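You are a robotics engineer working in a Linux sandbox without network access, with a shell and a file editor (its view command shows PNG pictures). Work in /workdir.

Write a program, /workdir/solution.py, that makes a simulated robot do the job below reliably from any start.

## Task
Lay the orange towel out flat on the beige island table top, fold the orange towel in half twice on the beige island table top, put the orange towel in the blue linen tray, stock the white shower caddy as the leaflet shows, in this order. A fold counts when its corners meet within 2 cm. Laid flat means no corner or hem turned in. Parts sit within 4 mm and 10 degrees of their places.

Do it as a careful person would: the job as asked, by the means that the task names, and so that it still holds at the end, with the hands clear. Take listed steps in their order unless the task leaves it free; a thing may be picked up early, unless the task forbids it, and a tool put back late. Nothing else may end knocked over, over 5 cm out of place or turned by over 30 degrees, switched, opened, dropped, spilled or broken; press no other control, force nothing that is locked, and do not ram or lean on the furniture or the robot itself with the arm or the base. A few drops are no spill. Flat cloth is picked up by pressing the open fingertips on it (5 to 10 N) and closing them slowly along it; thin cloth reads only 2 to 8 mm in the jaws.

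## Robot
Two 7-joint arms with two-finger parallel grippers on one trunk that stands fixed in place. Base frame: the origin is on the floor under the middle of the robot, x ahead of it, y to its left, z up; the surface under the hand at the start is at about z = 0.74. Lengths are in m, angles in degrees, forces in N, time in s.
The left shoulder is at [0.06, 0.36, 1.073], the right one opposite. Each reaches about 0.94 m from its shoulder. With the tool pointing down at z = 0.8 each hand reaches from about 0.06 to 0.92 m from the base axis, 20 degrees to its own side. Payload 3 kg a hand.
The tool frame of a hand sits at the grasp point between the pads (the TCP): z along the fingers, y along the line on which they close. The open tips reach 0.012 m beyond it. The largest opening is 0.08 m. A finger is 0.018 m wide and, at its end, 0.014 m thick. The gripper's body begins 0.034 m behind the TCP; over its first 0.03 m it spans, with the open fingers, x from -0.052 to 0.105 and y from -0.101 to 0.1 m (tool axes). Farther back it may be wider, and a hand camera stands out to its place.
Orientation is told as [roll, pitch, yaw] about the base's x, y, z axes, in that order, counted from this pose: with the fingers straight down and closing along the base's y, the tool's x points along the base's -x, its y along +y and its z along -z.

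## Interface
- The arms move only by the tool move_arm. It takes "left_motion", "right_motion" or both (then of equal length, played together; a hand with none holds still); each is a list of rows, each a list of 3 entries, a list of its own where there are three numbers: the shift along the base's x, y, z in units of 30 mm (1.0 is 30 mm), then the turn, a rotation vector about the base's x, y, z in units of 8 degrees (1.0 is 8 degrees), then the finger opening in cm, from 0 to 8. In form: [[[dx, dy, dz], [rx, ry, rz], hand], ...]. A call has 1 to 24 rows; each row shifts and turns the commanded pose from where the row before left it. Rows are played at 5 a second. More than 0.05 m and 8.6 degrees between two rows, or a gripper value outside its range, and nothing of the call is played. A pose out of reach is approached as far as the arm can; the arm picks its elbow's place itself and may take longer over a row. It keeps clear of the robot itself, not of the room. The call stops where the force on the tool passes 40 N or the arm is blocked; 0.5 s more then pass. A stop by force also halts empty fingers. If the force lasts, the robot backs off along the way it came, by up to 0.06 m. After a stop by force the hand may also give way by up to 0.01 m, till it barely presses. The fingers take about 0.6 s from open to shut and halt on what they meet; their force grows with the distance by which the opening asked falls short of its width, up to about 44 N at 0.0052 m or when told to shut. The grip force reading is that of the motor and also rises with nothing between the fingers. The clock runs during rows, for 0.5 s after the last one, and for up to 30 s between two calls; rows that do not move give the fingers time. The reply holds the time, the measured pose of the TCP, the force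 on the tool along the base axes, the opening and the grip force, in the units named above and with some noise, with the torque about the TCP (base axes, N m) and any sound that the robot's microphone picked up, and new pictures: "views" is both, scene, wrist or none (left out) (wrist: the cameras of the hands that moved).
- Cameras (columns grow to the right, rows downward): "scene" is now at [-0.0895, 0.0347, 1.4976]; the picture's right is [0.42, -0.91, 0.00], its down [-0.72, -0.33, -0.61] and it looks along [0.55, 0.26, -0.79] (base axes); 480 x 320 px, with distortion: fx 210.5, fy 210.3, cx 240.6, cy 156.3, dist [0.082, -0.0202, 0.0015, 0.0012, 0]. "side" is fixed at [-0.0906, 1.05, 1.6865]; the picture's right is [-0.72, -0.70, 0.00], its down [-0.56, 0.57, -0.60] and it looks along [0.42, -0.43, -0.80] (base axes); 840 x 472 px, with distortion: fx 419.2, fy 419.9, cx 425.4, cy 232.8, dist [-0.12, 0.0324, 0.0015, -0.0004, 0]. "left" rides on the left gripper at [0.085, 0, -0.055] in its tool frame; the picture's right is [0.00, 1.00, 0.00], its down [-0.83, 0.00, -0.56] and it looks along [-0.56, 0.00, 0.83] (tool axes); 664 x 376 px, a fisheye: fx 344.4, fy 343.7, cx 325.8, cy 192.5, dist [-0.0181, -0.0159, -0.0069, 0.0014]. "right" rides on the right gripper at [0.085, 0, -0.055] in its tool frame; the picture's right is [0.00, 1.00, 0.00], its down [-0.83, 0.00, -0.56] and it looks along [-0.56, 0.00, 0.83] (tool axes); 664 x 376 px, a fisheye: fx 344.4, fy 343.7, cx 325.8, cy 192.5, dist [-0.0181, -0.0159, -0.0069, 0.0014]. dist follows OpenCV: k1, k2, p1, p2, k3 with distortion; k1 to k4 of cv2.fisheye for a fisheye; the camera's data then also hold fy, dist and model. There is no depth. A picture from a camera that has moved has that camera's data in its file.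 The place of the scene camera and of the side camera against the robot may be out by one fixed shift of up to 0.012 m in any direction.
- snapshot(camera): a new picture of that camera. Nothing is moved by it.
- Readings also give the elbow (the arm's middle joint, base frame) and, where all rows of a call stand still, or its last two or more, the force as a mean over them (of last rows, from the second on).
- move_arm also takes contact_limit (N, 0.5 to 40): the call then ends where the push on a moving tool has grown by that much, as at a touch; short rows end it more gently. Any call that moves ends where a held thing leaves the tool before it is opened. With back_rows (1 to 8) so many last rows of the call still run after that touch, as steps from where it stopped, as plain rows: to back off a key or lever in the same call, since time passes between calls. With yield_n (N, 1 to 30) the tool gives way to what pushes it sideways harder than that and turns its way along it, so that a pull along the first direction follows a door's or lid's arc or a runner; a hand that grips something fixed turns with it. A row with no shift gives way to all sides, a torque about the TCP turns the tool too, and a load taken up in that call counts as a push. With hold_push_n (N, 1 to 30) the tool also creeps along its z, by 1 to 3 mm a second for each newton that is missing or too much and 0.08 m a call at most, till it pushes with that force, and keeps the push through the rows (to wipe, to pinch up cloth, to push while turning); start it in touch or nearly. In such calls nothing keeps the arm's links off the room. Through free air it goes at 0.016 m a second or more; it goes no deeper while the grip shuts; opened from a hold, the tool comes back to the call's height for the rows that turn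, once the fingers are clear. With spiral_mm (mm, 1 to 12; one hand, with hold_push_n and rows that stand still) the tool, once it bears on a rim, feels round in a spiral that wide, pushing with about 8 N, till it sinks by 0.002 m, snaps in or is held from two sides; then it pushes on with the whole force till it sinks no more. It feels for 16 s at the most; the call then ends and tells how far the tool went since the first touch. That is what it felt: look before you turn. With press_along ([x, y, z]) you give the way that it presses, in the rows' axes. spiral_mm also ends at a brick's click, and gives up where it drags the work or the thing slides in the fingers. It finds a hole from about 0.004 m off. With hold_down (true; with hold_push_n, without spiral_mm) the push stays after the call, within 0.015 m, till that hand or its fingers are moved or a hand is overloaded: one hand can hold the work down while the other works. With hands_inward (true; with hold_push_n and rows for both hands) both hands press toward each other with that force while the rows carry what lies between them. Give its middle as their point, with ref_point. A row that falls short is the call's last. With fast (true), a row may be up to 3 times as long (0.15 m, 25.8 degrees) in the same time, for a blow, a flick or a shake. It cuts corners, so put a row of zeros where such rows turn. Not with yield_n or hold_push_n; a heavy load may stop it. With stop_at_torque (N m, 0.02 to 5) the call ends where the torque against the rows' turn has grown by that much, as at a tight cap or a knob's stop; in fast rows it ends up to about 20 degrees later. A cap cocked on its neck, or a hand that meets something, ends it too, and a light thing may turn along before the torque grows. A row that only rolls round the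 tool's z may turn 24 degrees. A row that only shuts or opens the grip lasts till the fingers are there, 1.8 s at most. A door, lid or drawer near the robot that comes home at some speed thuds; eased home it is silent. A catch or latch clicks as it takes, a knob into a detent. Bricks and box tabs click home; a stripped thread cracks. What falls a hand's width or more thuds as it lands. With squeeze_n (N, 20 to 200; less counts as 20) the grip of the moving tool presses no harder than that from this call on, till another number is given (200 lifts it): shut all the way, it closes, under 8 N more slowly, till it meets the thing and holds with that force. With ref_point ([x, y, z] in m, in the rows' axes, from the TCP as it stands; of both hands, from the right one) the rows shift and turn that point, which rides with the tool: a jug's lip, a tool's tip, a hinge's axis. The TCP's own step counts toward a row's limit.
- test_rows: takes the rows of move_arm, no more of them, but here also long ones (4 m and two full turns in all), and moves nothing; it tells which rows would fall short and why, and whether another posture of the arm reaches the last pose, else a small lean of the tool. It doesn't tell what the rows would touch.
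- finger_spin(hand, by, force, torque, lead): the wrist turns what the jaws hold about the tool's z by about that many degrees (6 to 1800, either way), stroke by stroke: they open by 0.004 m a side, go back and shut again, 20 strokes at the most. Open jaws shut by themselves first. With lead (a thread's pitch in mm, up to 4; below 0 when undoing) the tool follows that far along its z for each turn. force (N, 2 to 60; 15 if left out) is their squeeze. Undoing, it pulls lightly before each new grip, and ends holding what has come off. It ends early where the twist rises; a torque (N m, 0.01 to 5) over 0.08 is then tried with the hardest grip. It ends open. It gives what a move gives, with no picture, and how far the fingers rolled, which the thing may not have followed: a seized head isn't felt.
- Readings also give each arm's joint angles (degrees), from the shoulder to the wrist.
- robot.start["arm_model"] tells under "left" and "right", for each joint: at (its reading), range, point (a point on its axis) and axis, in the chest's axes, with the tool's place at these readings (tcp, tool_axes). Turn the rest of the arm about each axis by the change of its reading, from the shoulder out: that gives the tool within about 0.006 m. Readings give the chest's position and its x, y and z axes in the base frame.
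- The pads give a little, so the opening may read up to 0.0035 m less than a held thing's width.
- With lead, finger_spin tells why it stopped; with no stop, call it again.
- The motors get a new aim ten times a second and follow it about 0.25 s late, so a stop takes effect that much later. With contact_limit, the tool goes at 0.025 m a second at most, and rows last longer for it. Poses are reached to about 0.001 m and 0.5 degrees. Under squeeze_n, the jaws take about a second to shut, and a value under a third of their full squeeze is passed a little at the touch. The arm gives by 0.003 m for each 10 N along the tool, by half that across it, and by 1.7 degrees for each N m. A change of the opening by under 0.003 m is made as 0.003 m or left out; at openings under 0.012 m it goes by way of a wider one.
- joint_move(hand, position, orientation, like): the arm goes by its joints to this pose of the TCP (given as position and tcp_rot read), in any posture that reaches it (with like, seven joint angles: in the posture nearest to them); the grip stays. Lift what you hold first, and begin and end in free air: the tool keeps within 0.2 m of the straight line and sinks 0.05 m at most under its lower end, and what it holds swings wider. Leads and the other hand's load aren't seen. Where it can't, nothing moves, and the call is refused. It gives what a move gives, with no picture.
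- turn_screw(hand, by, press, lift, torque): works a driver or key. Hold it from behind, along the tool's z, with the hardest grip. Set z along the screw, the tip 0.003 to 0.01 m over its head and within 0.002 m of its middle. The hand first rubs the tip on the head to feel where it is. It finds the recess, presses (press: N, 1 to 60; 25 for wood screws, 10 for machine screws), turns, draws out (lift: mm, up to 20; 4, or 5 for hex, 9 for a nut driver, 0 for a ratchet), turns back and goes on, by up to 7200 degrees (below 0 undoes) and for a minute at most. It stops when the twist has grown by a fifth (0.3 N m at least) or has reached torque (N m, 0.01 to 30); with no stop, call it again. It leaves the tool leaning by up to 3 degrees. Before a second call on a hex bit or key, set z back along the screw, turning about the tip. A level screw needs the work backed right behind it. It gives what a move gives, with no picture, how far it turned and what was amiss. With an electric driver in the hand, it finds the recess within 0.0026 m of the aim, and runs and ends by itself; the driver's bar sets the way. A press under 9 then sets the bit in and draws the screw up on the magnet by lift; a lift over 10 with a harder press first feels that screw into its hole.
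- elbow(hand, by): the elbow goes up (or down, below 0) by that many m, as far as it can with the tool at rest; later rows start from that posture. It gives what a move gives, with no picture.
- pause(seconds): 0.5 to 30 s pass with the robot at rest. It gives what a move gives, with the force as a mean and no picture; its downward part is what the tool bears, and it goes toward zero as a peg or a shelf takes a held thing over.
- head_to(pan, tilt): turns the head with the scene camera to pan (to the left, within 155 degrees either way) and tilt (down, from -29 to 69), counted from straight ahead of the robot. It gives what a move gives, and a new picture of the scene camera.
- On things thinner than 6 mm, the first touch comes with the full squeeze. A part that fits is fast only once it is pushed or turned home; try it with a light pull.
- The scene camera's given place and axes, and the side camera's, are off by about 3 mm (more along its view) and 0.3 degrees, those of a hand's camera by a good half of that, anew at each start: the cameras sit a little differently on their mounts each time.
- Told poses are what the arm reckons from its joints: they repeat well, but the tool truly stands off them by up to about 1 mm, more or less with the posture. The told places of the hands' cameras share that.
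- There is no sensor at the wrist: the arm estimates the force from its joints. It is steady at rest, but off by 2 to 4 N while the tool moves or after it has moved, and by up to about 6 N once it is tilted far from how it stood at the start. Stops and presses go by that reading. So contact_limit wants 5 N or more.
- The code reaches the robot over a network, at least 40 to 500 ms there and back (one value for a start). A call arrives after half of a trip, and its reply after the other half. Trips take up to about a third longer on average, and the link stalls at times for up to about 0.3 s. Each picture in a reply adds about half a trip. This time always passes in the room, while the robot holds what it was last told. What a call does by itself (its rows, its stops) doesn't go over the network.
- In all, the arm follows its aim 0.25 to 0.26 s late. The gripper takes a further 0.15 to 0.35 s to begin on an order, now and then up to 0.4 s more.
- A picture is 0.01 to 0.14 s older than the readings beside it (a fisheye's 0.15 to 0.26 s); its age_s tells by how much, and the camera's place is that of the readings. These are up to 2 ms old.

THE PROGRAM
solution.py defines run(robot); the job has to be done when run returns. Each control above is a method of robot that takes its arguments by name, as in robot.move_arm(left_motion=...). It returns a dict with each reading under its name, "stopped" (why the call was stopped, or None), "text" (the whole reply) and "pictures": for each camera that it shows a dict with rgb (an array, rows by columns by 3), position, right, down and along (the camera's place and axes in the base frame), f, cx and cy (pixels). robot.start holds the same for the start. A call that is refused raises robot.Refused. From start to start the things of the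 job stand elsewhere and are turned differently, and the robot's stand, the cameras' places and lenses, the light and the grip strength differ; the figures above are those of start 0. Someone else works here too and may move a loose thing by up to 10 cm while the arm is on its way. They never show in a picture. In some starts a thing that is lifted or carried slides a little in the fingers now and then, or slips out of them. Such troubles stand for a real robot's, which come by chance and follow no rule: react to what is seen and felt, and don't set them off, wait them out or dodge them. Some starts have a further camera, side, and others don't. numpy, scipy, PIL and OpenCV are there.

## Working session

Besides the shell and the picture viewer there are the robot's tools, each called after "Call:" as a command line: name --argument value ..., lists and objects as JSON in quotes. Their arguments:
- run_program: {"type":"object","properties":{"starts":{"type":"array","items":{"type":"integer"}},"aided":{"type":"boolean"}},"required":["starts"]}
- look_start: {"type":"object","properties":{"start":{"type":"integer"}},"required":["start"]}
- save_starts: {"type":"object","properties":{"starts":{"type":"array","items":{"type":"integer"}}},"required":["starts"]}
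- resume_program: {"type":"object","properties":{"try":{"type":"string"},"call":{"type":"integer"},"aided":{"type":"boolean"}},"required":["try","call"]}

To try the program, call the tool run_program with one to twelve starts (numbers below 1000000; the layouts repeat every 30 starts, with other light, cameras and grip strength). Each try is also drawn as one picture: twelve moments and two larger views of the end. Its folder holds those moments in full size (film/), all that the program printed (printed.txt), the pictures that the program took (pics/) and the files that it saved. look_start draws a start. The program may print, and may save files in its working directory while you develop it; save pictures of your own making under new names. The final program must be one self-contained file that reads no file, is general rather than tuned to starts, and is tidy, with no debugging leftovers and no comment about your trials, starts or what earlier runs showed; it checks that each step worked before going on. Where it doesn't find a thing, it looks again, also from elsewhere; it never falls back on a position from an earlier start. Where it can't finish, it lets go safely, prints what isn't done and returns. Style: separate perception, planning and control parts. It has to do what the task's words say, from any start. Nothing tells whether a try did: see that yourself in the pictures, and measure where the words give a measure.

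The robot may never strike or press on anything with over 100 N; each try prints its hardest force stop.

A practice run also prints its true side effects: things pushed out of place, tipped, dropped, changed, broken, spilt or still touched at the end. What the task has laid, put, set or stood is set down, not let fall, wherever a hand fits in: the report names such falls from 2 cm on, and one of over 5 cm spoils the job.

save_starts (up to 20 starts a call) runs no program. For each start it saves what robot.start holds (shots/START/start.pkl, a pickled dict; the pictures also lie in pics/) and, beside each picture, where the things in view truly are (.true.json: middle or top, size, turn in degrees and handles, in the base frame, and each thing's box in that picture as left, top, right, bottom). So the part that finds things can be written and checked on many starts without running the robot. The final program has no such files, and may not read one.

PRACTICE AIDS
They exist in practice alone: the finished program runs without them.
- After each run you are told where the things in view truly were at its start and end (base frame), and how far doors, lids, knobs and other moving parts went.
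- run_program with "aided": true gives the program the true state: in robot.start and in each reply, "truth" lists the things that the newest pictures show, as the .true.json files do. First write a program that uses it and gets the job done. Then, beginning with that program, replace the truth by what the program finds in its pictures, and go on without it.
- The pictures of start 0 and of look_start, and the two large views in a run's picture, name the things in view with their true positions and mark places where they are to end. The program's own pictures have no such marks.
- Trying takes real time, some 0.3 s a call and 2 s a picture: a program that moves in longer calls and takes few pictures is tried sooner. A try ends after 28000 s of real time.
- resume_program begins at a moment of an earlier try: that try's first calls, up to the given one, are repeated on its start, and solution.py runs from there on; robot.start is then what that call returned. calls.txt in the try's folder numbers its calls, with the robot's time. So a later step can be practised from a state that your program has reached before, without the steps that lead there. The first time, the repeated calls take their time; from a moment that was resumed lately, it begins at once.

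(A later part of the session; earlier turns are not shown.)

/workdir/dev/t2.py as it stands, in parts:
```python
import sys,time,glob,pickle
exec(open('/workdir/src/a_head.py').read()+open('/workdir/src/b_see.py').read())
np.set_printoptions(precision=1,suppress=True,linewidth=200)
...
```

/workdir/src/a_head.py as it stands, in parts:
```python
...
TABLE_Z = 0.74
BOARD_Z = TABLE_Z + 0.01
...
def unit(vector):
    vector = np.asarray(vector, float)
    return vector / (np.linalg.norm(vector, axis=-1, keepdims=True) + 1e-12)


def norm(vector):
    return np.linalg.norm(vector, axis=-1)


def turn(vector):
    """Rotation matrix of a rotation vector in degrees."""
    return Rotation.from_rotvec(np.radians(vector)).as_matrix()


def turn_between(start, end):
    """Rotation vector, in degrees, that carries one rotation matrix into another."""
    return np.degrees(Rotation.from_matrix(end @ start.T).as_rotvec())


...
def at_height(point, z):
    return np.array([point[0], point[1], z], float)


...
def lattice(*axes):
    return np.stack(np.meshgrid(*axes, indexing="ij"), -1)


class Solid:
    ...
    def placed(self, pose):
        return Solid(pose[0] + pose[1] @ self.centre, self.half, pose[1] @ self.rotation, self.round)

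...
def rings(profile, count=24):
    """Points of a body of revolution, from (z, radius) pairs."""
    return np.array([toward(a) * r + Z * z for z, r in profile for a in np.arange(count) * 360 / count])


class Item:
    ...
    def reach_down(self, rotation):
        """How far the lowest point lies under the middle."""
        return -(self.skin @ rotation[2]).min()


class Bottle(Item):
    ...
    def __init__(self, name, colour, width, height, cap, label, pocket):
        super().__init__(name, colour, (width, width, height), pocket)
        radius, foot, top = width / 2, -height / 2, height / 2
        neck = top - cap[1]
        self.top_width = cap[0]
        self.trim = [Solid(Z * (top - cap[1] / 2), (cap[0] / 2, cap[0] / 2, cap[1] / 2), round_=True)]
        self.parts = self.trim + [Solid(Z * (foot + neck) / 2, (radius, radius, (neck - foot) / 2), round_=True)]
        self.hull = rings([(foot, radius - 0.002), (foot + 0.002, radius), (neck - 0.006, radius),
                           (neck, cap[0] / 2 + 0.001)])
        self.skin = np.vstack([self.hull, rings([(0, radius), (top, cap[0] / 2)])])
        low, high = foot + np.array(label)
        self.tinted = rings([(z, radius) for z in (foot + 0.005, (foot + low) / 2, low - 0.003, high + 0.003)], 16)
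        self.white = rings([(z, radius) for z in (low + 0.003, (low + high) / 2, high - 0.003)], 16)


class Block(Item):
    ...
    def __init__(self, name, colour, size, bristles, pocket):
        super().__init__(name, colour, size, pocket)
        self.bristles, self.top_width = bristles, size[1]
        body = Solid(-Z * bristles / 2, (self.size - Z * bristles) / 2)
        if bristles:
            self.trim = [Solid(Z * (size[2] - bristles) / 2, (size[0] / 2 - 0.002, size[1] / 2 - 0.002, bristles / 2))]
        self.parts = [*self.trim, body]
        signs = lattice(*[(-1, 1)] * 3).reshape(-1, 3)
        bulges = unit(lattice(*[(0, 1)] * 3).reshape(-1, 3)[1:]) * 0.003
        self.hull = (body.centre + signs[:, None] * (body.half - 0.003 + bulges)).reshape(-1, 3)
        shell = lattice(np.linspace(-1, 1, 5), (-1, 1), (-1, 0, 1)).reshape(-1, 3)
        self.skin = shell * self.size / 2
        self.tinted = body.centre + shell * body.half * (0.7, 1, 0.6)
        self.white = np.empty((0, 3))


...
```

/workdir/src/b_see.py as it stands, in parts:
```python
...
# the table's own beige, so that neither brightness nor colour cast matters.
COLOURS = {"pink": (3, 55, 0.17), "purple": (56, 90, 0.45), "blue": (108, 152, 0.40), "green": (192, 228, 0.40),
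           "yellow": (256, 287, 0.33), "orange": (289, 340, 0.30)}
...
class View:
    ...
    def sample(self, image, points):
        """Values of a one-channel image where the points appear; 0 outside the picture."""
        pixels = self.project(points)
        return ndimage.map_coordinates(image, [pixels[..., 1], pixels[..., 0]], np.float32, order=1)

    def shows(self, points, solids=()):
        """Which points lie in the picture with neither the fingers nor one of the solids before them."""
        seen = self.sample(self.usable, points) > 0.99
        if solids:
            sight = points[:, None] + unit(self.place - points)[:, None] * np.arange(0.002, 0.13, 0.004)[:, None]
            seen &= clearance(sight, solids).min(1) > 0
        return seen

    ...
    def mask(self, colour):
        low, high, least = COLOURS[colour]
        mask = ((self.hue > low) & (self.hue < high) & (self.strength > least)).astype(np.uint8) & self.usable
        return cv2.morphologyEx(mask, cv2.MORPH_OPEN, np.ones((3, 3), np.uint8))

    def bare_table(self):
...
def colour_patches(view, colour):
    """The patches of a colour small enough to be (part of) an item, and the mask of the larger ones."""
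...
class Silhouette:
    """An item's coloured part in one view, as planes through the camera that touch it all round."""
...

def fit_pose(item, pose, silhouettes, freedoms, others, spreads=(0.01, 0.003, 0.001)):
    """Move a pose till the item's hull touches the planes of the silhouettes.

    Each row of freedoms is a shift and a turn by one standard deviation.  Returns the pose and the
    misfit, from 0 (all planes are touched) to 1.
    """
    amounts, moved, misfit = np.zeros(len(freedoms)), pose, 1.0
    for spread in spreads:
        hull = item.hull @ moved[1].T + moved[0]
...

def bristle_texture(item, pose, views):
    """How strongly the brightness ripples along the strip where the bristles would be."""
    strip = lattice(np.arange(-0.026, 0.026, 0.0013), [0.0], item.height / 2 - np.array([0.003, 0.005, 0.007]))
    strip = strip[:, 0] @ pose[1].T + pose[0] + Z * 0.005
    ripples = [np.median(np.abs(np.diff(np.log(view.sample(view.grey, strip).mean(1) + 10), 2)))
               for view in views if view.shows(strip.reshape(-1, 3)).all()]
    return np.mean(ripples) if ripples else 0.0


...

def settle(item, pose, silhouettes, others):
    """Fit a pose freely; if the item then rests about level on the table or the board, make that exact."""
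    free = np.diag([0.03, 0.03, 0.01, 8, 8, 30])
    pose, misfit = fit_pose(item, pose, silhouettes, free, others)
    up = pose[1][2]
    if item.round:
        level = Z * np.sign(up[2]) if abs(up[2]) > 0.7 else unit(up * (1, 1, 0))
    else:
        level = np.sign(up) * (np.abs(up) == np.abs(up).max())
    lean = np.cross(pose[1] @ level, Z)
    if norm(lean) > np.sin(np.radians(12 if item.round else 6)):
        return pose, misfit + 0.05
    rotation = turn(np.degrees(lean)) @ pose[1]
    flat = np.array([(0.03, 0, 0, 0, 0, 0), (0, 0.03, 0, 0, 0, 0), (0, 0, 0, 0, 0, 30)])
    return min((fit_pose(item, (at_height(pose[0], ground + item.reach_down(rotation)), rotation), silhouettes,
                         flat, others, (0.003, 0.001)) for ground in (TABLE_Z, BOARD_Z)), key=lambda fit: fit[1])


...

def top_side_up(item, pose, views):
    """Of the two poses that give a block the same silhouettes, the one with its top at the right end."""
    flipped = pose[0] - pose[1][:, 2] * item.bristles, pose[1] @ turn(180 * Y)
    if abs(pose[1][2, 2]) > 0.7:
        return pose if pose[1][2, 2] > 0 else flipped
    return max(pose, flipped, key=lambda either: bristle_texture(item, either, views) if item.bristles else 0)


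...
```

View /workdir/tmp/a.png

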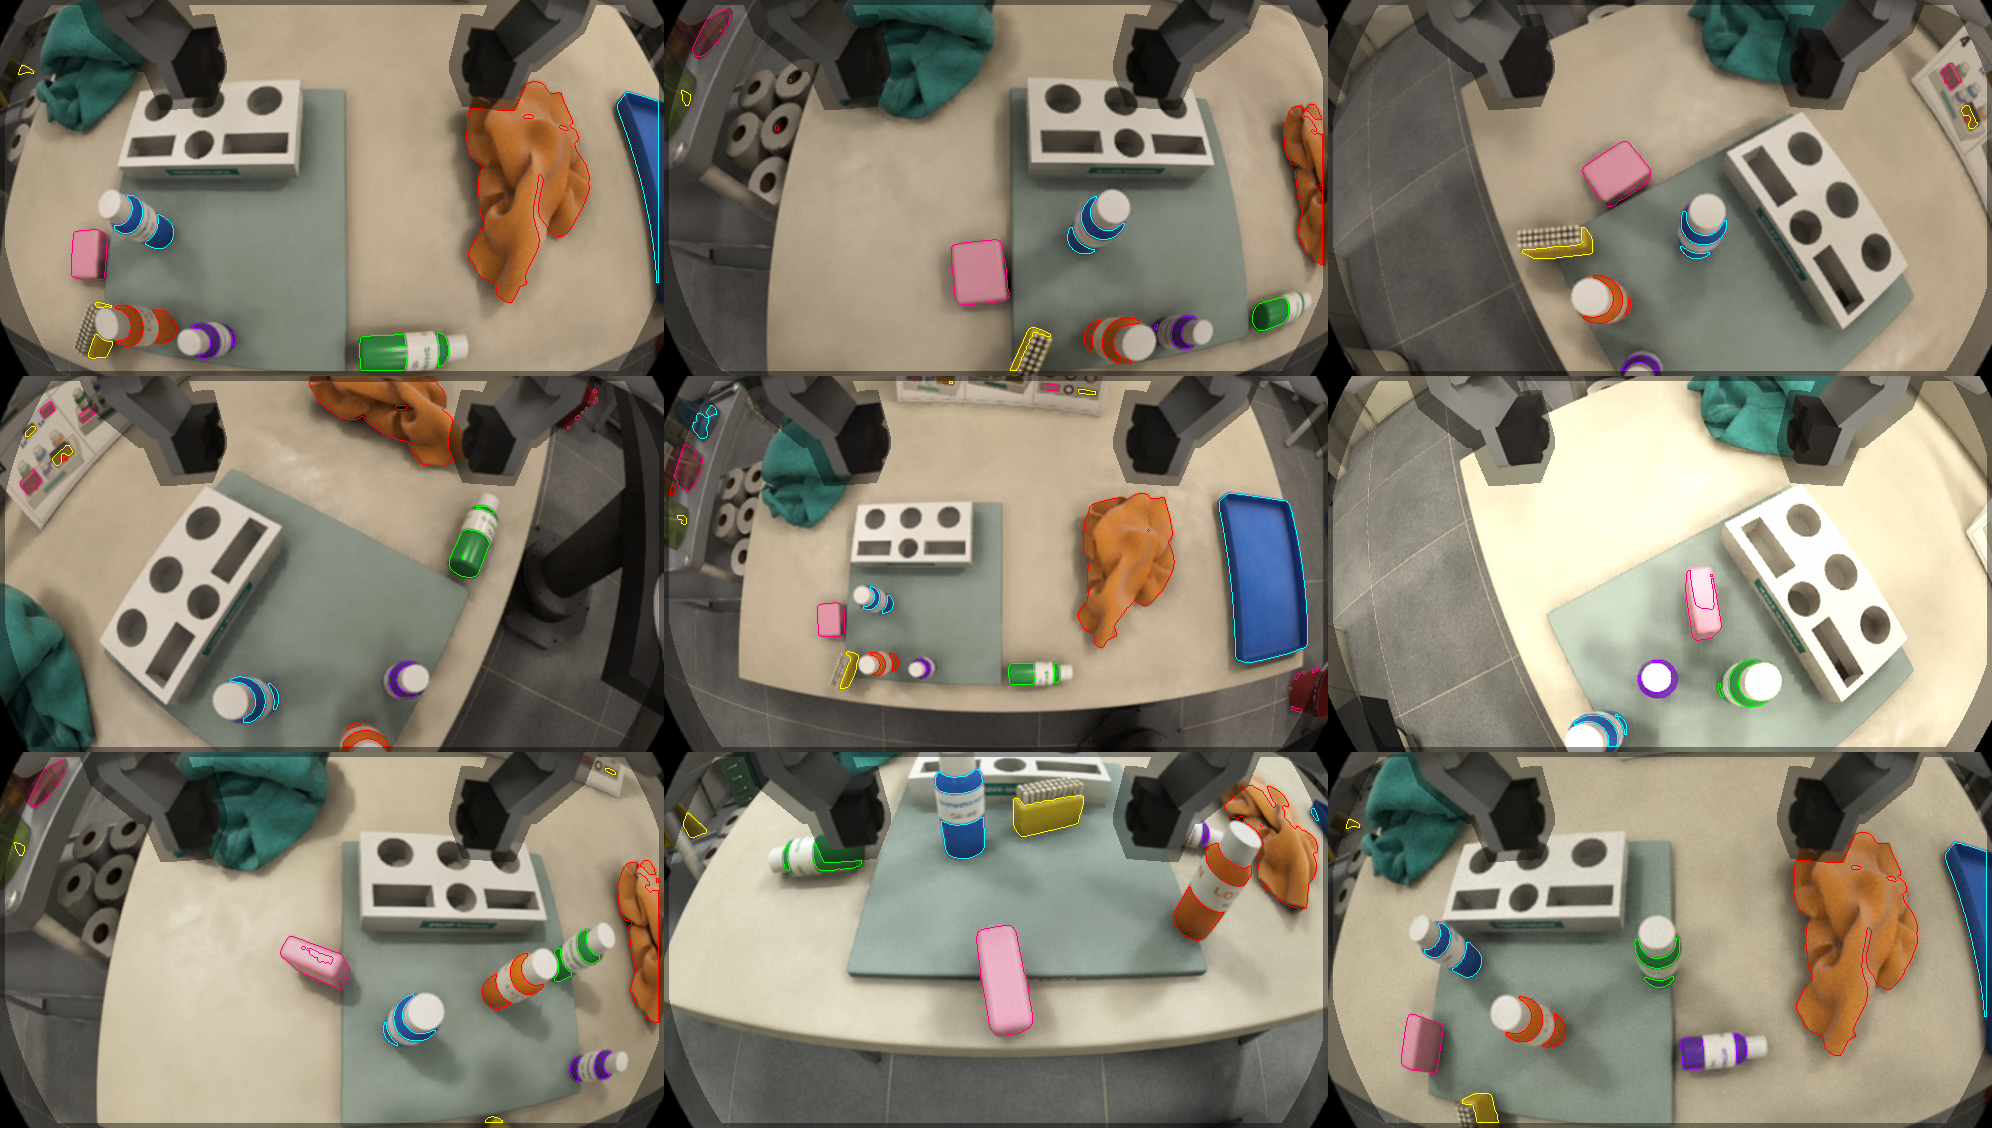

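```bash
cd /workdir; python - <<'E'
import re
a=open('src/a_head.py').read()
a=a.replace('''        self.tinted = rings([(z, radius) for z in (foot + 0.005, (foot + low) / 2, low - 0.003, high + 0.003)], 16)
        self.white = rings([(z, radius) for z in (low + 0.003, (low + high) / 2, high - 0.003)], 16)
''','''        levels = (foot + 0.005, (foot + low) / 2, low - 0.003, low + 0.003, (low + high) / 2, high - 0.003, high + 0.003)
        self.spots = rings([(z, radius) for z in levels], 16)
        self.spot_normals = unit(self.spots * (1, 1, 0))
        self.spot_tinted = (self.spots[:, 2] < low) | (self.spots[:, 2] > high)
''')
a=a.replace('''        shell = lattice(np.linspace(-1, 1, 5), (-1, 1), (-1, 0, 1)).reshape(-1, 3)
        self.skin = shell * self.size / 2
        self.tinted = body.centre + shell * body.half * (0.7, 1, 0.6)
        self.white = np.empty((0, 3))
''','''        self.skin = lattice(np.linspace(-1, 1, 5), (-1, 1), (-1, 0, 1)).reshape(-1, 3) * self.size / 2
        cells = lattice(*[(-1, -0.6, 0, 0.6, 1)] * 3).reshape(-1, 3)
        cells = cells[(np.abs(cells) == 1).sum(1) == 1]
        self.spots, self.spot_normals = body.centre + cells * body.half, np.trunc(cells)
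        self.spot_tinted = np.ones(len(cells), bool)
''')
open('src/a_head.py','w').write(a)
b=open('src/b_see.py').read()
b=b.replace('"pink": (3, 55, 0.17)','"pink": (3, 78, 0.155)')
b=b.replace('''        return cv2.morphologyEx(mask, cv2.MORPH_OPEN, np.ones((3, 3), np.uint8))
''','''        if colour == "pink":
            mask &= (self.hue < 50) | (cv2.dilate(self.mask("purple"), np.ones((15, 15), np.uint8)) == 0)
        return cv2.morphologyEx(mask, cv2.MORPH_OPEN, np.ones((3, 3), np.uint8))
''')
i=b.index('def fit_pose'); j=b.index('def bristle_texture')
b=b[:i]+'''def fit_pose(item, pose, silhouettes, freedoms, others, spreads=(0.003, 0.0)):
    """Move a pose till the item's hull touches the planes of the silhouettes.

    Each row of freedoms is a shift and a turn by one standard deviation.  Returns the pose and the
    misfit, from 0 (all planes are touched) to 1.
    """
    amounts, moved, misfit = np.zeros(len(freedoms)), pose, 1.0
    for spread in spreads:
        hull = item.hull @ moved[1].T + moved[0]
        hiding = [*others, *(part.placed(moved) for part in item.trim)]
        planes = []
        for silhouette in silhouettes:
            view = silhouette.view
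            normals = silhouette.normals[view.shows(hull, hiding)[(hull @ silhouette.normals.T).argmax(0)]]
            noise = np.full(len(normals), 0.0002 + 0.8 * norm(moved[0] - view.place) / view.focal[0])
            planes.append(np.column_stack([normals, normals @ view.place, noise]))
        planes = np.vstack(planes)
        if len(planes) < 8:
            return moved, 1.0
        normals, offsets, noise = planes[:, :3], planes[:, 3], planes[:, 4]
        for _ in range(6):
            arms = item.hull @ moved[1].T
            arms = arms[(arms @ normals.T).argmax(0)]
            gaps = ((arms + moved[0]) * normals).sum(1) - offsets
            slopes = np.hstack([normals, np.radians(np.cross(arms, normals))]) @ freedoms.T
            weights = 1 / (spread ** 2 + noise ** 2 + gaps ** 2)
            amounts -= np.linalg.solve(slopes.T * weights @ slopes + np.eye(len(amounts)),
                                       slopes.T @ (weights * gaps) + amounts)
            motion = amounts @ freedoms
            moved = pose[0] + motion[:3], turn(motion[3:]) @ pose[1]
        misfit = np.mean(gaps ** 2 / (gaps ** 2 + 4 * noise ** 2))
    return moved, misfit


def paint_misfit(item, pose, silhouettes, others):
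    """Share of the item's visible surface that lacks the colour, or has it where the label should be."""
    spots, normals = item.spots @ pose[1].T + pose[0], item.spot_normals @ pose[1].T
    hiding = [*others, *(part.placed(pose) for part in item.trim)]
    wrong = []
    for silhouette in silhouettes:
        view = silhouette.view
        seen = ((unit(view.place - spots) * normals).sum(1) > 0.35) & view.shows(spots, hiding)
        wrong.extend((view.sample(silhouette.mask, spots[seen]) > 0.5) != item.spot_tinted[seen])
    return np.mean(wrong) if wrong else 0.0


'''+b[j:]
i=b.index('def settle'); j=b.index('def top_side_up')
b=b[:i]+'''def levelled(item, rotation):
    """The nearest rotation in which the item rests on level ground."""
    up = rotation[2]
    if item.round:
        level = Z * np.sign(up[2]) if abs(up[2]) > 0.7 else unit(up * (1, 1, 0))
    else:
        level = np.sign(up) * (np.abs(up) == np.abs(up).max())
    axis = np.cross(rotation @ level, Z)
    return turn(unit(axis) * np.degrees(np.arcsin(norm(axis)))) @ rotation


def resting(item, place, rotation, ground):
    return at_height(place, ground + item.reach_down(rotation)), rotation


SLIDING = np.diag([0.03, 0.03, 0, 0, 0, 30])[[0, 1, 5]]
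LEANING = np.diag([0.03, 0.03, 0.002, 10, 10, 30])


def settle(item, pose, silhouettes, others):
    """The best fit with the item level on the table, level on the board, or leaning on the board's edge."""
    rotation = levelled(item, pose[1])
    level, misfit = min((fit_pose(item, resting(item, pose[0], rotation, ground), silhouettes, SLIDING, others)
                         for ground in (TABLE_Z, BOARD_Z)), key=lambda fit: fit[1])
    leaning = fit_pose(item, level, silhouettes, LEANING, others)[0]
    leaning, leaning_misfit = fit_pose(item, resting(item, *leaning, TABLE_Z), silhouettes, LEANING, others)
    tilt = norm(turn_between(levelled(item, leaning[1]), leaning[1]))
    return (leaning, leaning_misfit) if 5 < tilt < 35 and leaning_misfit < misfit - 0.06 else (level, misfit)


def refine_item(item, pose, views, others):
    """The item's pose if the views, and the last one in particular, show it near the given one; else None."""
    silhouettes = [Silhouette(view, item, pose[0], item.height * 0.7) for view in views]
    found, misfit = settle(item, pose, silhouettes, others)
    latest = fit_pose(item, found, silhouettes[-1:], SLIDING * 1e-6, others, (0.0,))[1]
    sound = max(misfit, latest) < 0.5 and paint_misfit(item, found, silhouettes, others) < 0.3
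    return found if sound and norm(found[0] - pose[0]) < 0.02 else None


def likely_places(item, views, low, high):
    """The places that lie close to a patch of the item's colour in the most views."""
    points = lattice(np.arange(low[0], high[0], 0.008), np.arange(low[1], high[1], 0.008),
                     np.arange(TABLE_Z + 0.012, BOARD_Z + item.height * 0.7, 0.01)).reshape(-1, 3)
    scores = np.zeros(len(points))
    for view in views:
        labels, large = colour_patches(view, item.colour)
        apart = view.sample(ndimage.distance_transform_edt(labels == 0), points) * norm(points - view.place) / view.focal[0]
        scores += view.sample(view.usable & ~large, points) * (np.exp(-(apart / 0.02) ** 2) - 0.25) * labels.any()
    places = []
    while len(places) < 3 and scores.max() > 1.0:
        near = norm(points - points[scores.argmax()]) < 0.06
        places.append(points[near & (scores > 0.8 * scores.max())].mean(0))
        scores[near] = 0
    return places


def find_item(item, views, low, high, others):
    """Search the region for an item in any of the ways in which it can rest; None if it is not there."""
    best = 0.75, None
    for place in likely_places(item, views, low, high):
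        silhouettes = [Silhouette(view, item, place, item.height * 0.9) for view in views]
        if sum(len(silhouette.normals) > 0 for silhouette in silhouettes) < 2:
            continue
        fits = []
        for rest in item.rests:
            span = 180 if not item.round else 360 if rest[2, 2] < 0.5 else 1
            for yaw in range(0, span, 45):
                start = resting(item, place, turn(yaw * Z) @ rest, (TABLE_Z + BOARD_Z) / 2)
                pose, misfit = fit_pose(item, start, silhouettes, SLIDING, others, (0.012, 0.003))
                fits.append((misfit + paint_misfit(item, pose, silhouettes, others), pose))
        for _, start in sorted(fits, key=lambda fit: fit[0])[:4]:
            pose, misfit = settle(item, start, silhouettes, others)
            misfit += paint_misfit(item, pose, silhouettes, others)
            if misfit < best[0]:
                best = misfit, pose
    return best[1] if best[1] is None or item.round else top_side_up(item, best[1], views)


'''+b[j:]
open('src/b_see.py','w').write(b)
E
cd dev; python t3.py | grep -v 't0  | close \[.*\] t0  |'
```

```text
== 100
   orange  [-0.1 -0.1  0.5] t0  | close None  | true 0  1.1s
   pink    [-0.1  0.1  0. ] t0  y165.3 | close [0.4, 0.2, 0.0] t0  y165.0 | true 0 -15.0 0.6s
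   yellow  [-1.4 -0.3  0. ] t0  y-140.8 | close [0.8, -0.0, 0.0] t0  y-139.0 | true 0 -139.0 0.5s
== 30
   blue    [ 0.3  0.4 -4. ] t99 up90 | close [1.4, 0.3, 0.5] t90 up90 | true 90 -179.0 1.4s
   purple  [ -4.8   3.2 -18.1] t163 up123 | close None  | true 0  0.5s
   pink    [-0.1  1.1 -6. ] t0  y109.0 | close [0.9, -0.0, -2.2] t11  y110.9 | true 12 -70.0 0.6s
   yellow  [-0.7 -0.9  0. ] t0  y74.8 | close [0.4, 0.7, 0.0] t0  y75.3 | true 0 -104.0 0.4s
== 35
   green   [ 0.6  0.5 -4. ] t99 up90 | close [0.8, -0.4, -0.5] t90 up91 | true 90 2.0 1.5s
   purple  [ 0.8 -0.3 -2.8] t105 up-94 | close [-1.0, 0.5, 4.7] t78 up-103 | true 90 169.0 1.5s
   pink    [-1.1 -0.4 -1. ] t13  y9.8 | close [0.5, 0.2, -2.5] t15  y9.7 | true 14 -170.0 0.4s
   yellow  [  3.5   3.7 -10. ] t0  y-67.2 | close [0.8, 0.3, 0.0] t0  y-67.6 | true 0 112.0 0.9s
== 38
   blue    [ 0.9  0.5 -4.6] t101 up89 | close [1.7, -0.4, 0.5] t90 up89 | true 90 180.0 1.5s
   purple NOT FOUND [0.383, 0.558, 0.787] 0
   pink    [-0.7  0.2  0. ] t90 up-18 y71.9 | close [0.3, -0.3, 0.0] t90 up-18 y71.8 | true 90 -108.0 0.6s
   yellow  [0.2 0.  0. ] t0  y177.2 | close [0.7, 0.4, 0.0] t0  y177.9 | true 0 -3.0 0.9s
== 48
   pink    [-1.1  1.7 -4.4] t6  y-46.3 | close [0.7, 0.4, 0.0] t0  y-46.4 | true 0 -47.0 0.7s
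   yellow  [-0.1  0.   0. ] t90 up135 y-134.7 | close [-0.0, 0.2, 0.0] t90 up136 y-134.0 | true 90 46.0 0.8s
== 49
   blue    [ 1.   0.7 -3.5] t98 up88 | close [1.7, 0.3, 0.5] t90 up88 | true 90 0.0 1.5s
   purple  [-2.  18.4  8.9] t66 up98 | close None  | true 90 -180.0 1.1s
   pink    [-0.1 -0.7  0. ] t0  y78.7 | close [0.5, 0.3, 0.0] t0  y77.8 | true 0 -101.0 0.5s
   yellow  [-0.9 -0.6 -1.1] t15  y-176.8 | close [0.3, 0.4, -0.5] t15  y-177.2 | true 13 3.0 0.3s
== 52
   purple NOT FOUND [0.621, 0.361, 0.787] 0
   pink    [-0.7 -0.1 -0.6] t19  y-33.3 | close [1.1, -0.6, -1.7] t16  y-31.5 | true 17 148.0 0.6s
   yellow  [-0.5 -1.2  0. ] t0  y7.7 | close [0.4, 0.2, 0.0] t0  y7.2 | true 0 -173.0 0.8s
== 53
   green   [-0.6 -0.9 -4.6] t99 up-91 | close [0.3, 1.0, -0.6] t90 up-89 | true 90 0.0 1.5s
   purple NOT FOUND [0.452, 0.62, 0.787] 0
   pink    [-0.4 -0.9  2.8] t75 up-85 y5.5 | close [0.6, 0.3, 0.2] t91 up-83 y7.2 | true 90 7.0 0.9s
   yellow  [-21.1  32.8 -10. ] t0  y93.8 | close None  | true 0 157.0 0.8s
== 56
   blue    [-0.6 -0.6  0.5] t0  | close None  | true 0  0.6s
   pink    [ 0.4 -0.5 -2. ] t98 up68 y-97.7 | close [0.5, 0.8, -3.1] t97 up66 y-108.1 | true 0 67.0 0.4s
   yellow  [0.  0.7 0. ] t90 up-99 y-8.7 | close [0.0, -0.6, 0.0] t90 up-97 y-7.5 | true 90 173.0 0.5s
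== 57
   pink    [ 1.1  1.5 -6. ] t0  y67.8 | close [1.7, 0.2, -3.8] t11  y65.1 | true 12 65.0 0.6s
   yellow  [-0.1 -0.9  0. ] t90 up142 y-128.4 | close [0.3, -0.0, 0.0] t90 up142 y-127.8 | true 90 53.0 0.4s
== 58
   purple  [ 0.6 -0.8 -4.8] t103 up-86 | close [0.6, 0.9, -0.0] t90 up-86 | true 90 -177.0 0.8s
   pink    [0.2 0.3 0. ] t0  y174.0 | close [0.4, 0.3, 0.0] t0  y174.4 | true 0 174.0 0.4s
   yellow  [-0.9  0.2 -1. ] t13  y5.7 | close [0.1, 0.1, -1.5] t16  y6.3 | true 14 6.0 0.3s
== 42
   pink    [-1.  -0.3  0. ] t90 up-4 y86.0 | close [0.0, -0.6, 0.0] t90 up-3 y86.8 | true 90 86.0 0.5s
   yellow  [-0.4 -0.2  0. ] t0  y38.0 | close [0.4, -0.0, 0.0] t0  y37.0 | true 0 -143.0 0.4s
```

```bash
cd /workdir; ls; ls src dev; wc -l src/* dev/*.py; cat src/a_head.py
```

```text
dev
pics
runs
shots
solution.py
src
start0
tmp
dev:
base0.py
cam.py
e1.py
e10.py
e11.py
e12.py
e13.py
e14.py
e15.py
e16.py
e17.py
e18.py
e19.py
e2.py
e20.py
e21.py
e22.py
e23.py
e24.py
e25.py
e26.py
e3.py
e4.py
e5.py
e6.py
e7.py
e8.py
e9.py
lib1.py
multi.py
sheet.py
show.py
summ.py
summ2.py
t1.py
t2.py
t3.py
t4.py
v1.py
v2.py
v3.py

src:
a_head.py
b_see.py
  197 src/a_head.py
  408 src/b_see.py
   89 dev/base0.py
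   44 dev/cam.py
   29 dev/e1.py
   23 dev/e10.py
   27 dev/e11.py
   20 dev/e12.py
   26 dev/e13.py
   18 dev/e14.py
   13 dev/e15.py
   30 dev/e16.py
   22 dev/e17.py
   24 dev/e18.py
   27 dev/e19.py
   19 dev/e2.py
   17 dev/e20.py
   13 dev/e21.py
   13 dev/e22.py
   18 dev/e23.py
   16 dev/e24.py
   19 dev/e25.py
   19 dev/e26.py
   44 dev/e3.py
   15 dev/e4.py
   34 dev/e5.py
   65 dev/e6.py
   21 dev/e7.py
   19 dev/e8.py
   20 dev/e9.py
   55 dev/lib1.py
   16 dev/multi.py
   22 dev/sheet.py
   16 dev/show.py
   13 dev/summ.py
   12 dev/summ2.py
   14 dev/t1.py
   27 dev/t2.py
   19 dev/t3.py
   10 dev/t4.py
    7 dev/v1.py
   26 dev/v2.py
   24 dev/v3.py
 1610 total
"""Lay a towel flat, fold it twice, put it in the linen tray, then stock the shower caddy.

The file has four parts: what the things are like, perception (hand cameras only), planning (pure
geometry) and control (the arms, the skills and the job).  Lengths are in m, angles in degrees, and
places are in the robot's base frame.  A pose is a pair (position, rotation matrix).
"""
import itertools

import cv2
import numpy as np
from scipy import ndimage, optimize
from scipy.spatial.transform import Rotation

# ======================================================================================================
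# The things of the job and basic geometry
# ======================================================================================================

LEFT, RIGHT = "left", "right"
X, Y, Z = np.eye(3)
TABLE_Z = 0.74
BOARD_Z = TABLE_Z + 0.01
TOWEL_LENGTH, TOWEL_WIDTH = 0.47, 0.30
TRAY_SIZE = np.array([0.33, 0.22])
TRAY_FLOOR_Z, TRAY_RIM_Z = TABLE_Z + 0.004, TABLE_Z + 0.035
CADDY_SIZE = np.array([0.098, 0.194, 0.034])
CADDY_TOP_Z = BOARD_Z + CADDY_SIZE[2]
POCKET_DEPTH = 0.030
POCKET_PLAY = 0.001


class Trouble(Exception):
    """A step did not work out; the message says what was seen or felt."""


def unit(vector):
    vector = np.asarray(vector, float)
    return vector / (np.linalg.norm(vector, axis=-1, keepdims=True) + 1e-12)


def norm(vector):
    return np.linalg.norm(vector, axis=-1)


def turn(vector):
    """Rotation matrix of a rotation vector in degrees."""
    return Rotation.from_rotvec(np.radians(vector)).as_matrix()


def turn_between(start, end):
    """Rotation vector, in degrees, that carries one rotation matrix into another."""
    return np.degrees(Rotation.from_matrix(end @ start.T).as_rotvec())


def heading(vector):
    return float(np.degrees(np.arctan2(vector[1], vector[0])))


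def toward(angle):
    """Level unit vector with that heading."""
    return np.array([np.cos(np.radians(angle)), np.sin(np.radians(angle)), 0.0])


def wrap(angle, period=360.0):
    return (angle + period / 2) % period - period / 2


def at_height(point, z):
    return np.array([point[0], point[1], z], float)


def tool(yaw=0.0, pitch=0.0, roll=0.0):
    """Rotation of the tool frame, from the angles in which the robot tells it."""
    return Rotation.from_euler("xyz", [roll, pitch, yaw], degrees=True).as_matrix() @ np.diag([-1.0, 1.0, -1.0])


def lattice(*axes):
    return np.stack(np.meshgrid(*axes, indexing="ij"), -1)


class Solid:
    """A box, or a cylinder about its own z, given by its half sizes."""

    def __init__(self, centre, half, rotation=np.eye(3), round_=False):
        self.centre, self.half = np.asarray(centre, float), np.asarray(half, float)
        self.rotation, self.round = rotation, round_

    def placed(self, pose):
        return Solid(pose[0] + pose[1] @ self.centre, self.half, pose[1] @ self.rotation, self.round)

    def distance(self, points):
        """Signed distance of the points from the surface."""
        local = (points - self.centre) @ self.rotation
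        if self.round:
            over = np.stack([np.hypot(local[..., 0], local[..., 1]), np.abs(local[..., 2])], -1) - self.half[1:]
        else:
            over = np.abs(local) - self.half
        return norm(np.maximum(over, 0)) + np.minimum(over.max(-1), 0)


def clearance(points, solids):
    """Distance of each point from the nearest of the solids."""
    nearest = np.full(points.shape[:-1], np.inf)
    for solid in solids:
        nearest = np.minimum(nearest, solid.distance(points))
    return nearest


def rings(profile, count=24):
    """Points of a body of revolution, from (z, radius) pairs."""
    return np.array([toward(a) * r + Z * z for z, r in profile for a in np.arange(count) * 360 / count])


class Item:
    """A thing for the caddy.  Its frame sits in its middle, z up as it stands, x along its long side."""

    round = False
    trim = ()

    def __init__(self, name, colour, size, pocket):
        self.name, self.colour, self.size, self.pocket = name, colour, np.array(size), np.array(pocket)
        self.height = size[2]

    def solids(self, pose):
        return [part.placed(pose) for part in self.parts]

    def reach_down(self, rotation):
        """How far the lowest point lies under the middle."""
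        return -(self.skin @ rotation[2]).min()


class Bottle(Item):
    """A coloured cylinder with a shoulder, a white label round it and a white cap."""

    round = True
    rests = (np.eye(3), turn(90 * Y))

    def __init__(self, name, colour, width, height, cap, label, pocket):
        super().__init__(name, colour, (width, width, height), pocket)
        radius, foot, top = width / 2, -height / 2, height / 2
        neck = top - cap[1]
        self.top_width = cap[0]
        self.trim = [Solid(Z * (top - cap[1] / 2), (cap[0] / 2, cap[0] / 2, cap[1] / 2), round_=True)]
        self.parts = self.trim + [Solid(Z * (foot + neck) / 2, (radius, radius, (neck - foot) / 2), round_=True)]
        self.hull = rings([(foot, radius - 0.002), (foot + 0.002, radius), (neck - 0.006, radius),
                           (neck, cap[0] / 2 + 0.001)])
        self.skin = np.vstack([self.hull, rings([(0, radius), (top, cap[0] / 2)])])
        low, high = foot + np.array(label)
        levels = (foot + 0.005, (foot + low) / 2, low - 0.003, low + 0.003, (low + high) / 2, high - 0.003, high + 0.003)
        self.spots = rings([(z, radius) for z in levels], 16)
        self.spot_normals = unit(self.spots * (1, 1, 0))
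        self.spot_tinted = (self.spots[:, 2] < low) | (self.spots[:, 2] > high)


class Block(Item):
    """A coloured block with rounded edges that stands on a narrow side, perhaps with bristles on top."""

    rests = (np.eye(3), turn(90 * X), turn(90 * Y))

    def __init__(self, name, colour, size, bristles, pocket):
        super().__init__(name, colour, size, pocket)
        self.bristles, self.top_width = bristles, size[1]
        body = Solid(-Z * bristles / 2, (self.size - Z * bristles) / 2)
        if bristles:
            self.trim = [Solid(Z * (size[2] - bristles) / 2, (size[0] / 2 - 0.002, size[1] / 2 - 0.002, bristles / 2))]
        self.parts = [*self.trim, body]
        signs = lattice(*[(-1, 1)] * 3).reshape(-1, 3)
        bulges = unit(lattice(*[(0, 1)] * 3).reshape(-1, 3)[1:]) * 0.003
        self.hull = (body.centre + signs[:, None] * (body.half - 0.003 + bulges)).reshape(-1, 3)
        self.skin = lattice(np.linspace(-1, 1, 5), (-1, 1), (-1, 0, 1)).reshape(-1, 3) * self.size / 2
        cells = lattice(*[(-1, -0.6, 0, 0.6, 1)] * 3).reshape(-1, 3)
        cells = cells[(np.abs(cells) == 1).sum(1) == 1]
        self.spots, self.spot_normals = body.centre + cells * body.half, np.trunc(cells)
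        self.spot_tinted = np.ones(len(cells), bool)


# The leaflet's order.  Pockets are told from the caddy's middle: x to its back, y to its left.
ITEMS = (
    Bottle("green shampoo bottle", "green", 0.035, 0.095, (0.0245, 0.017), (0.038, 0.064), (0.023, 0.062)),
    Bottle("blue shower gel bottle", "blue", 0.035, 0.095, (0.0245, 0.017), (0.038, 0.064), (0.023, 0.0)),
    Bottle("orange lotion bottle", "orange", 0.035, 0.095, (0.0245, 0.017), (0.038, 0.064), (0.023, -0.062)),
    Bottle("purple deodorant bottle", "purple", 0.030, 0.075, (0.021, 0.017), (0.020, 0.046), (-0.027, 0.0)),
    Block("pink soap bar", "pink", (0.056, 0.022, 0.046), 0.0, (-0.027, 0.058)),
    Block("yellow nail brush", "yellow", (0.062, 0.020, 0.046), 0.012, (-0.027, -0.058)),
)


def caddy_solid(caddy):
    """The caddy as a box; its pose is that of the middle of its top face."""
    return Solid(-Z * CADDY_SIZE[2] / 2, CADDY_SIZE / 2).placed(caddy)


def seat(item, caddy):
    """Pose of an item that sits home in its pocket."""
    local = at_height(item.pocket, item.height / 2 - POCKET_DEPTH)
    return caddy[0] + caddy[1] @ local, caddy[1] @ turn(90 * Z)
```

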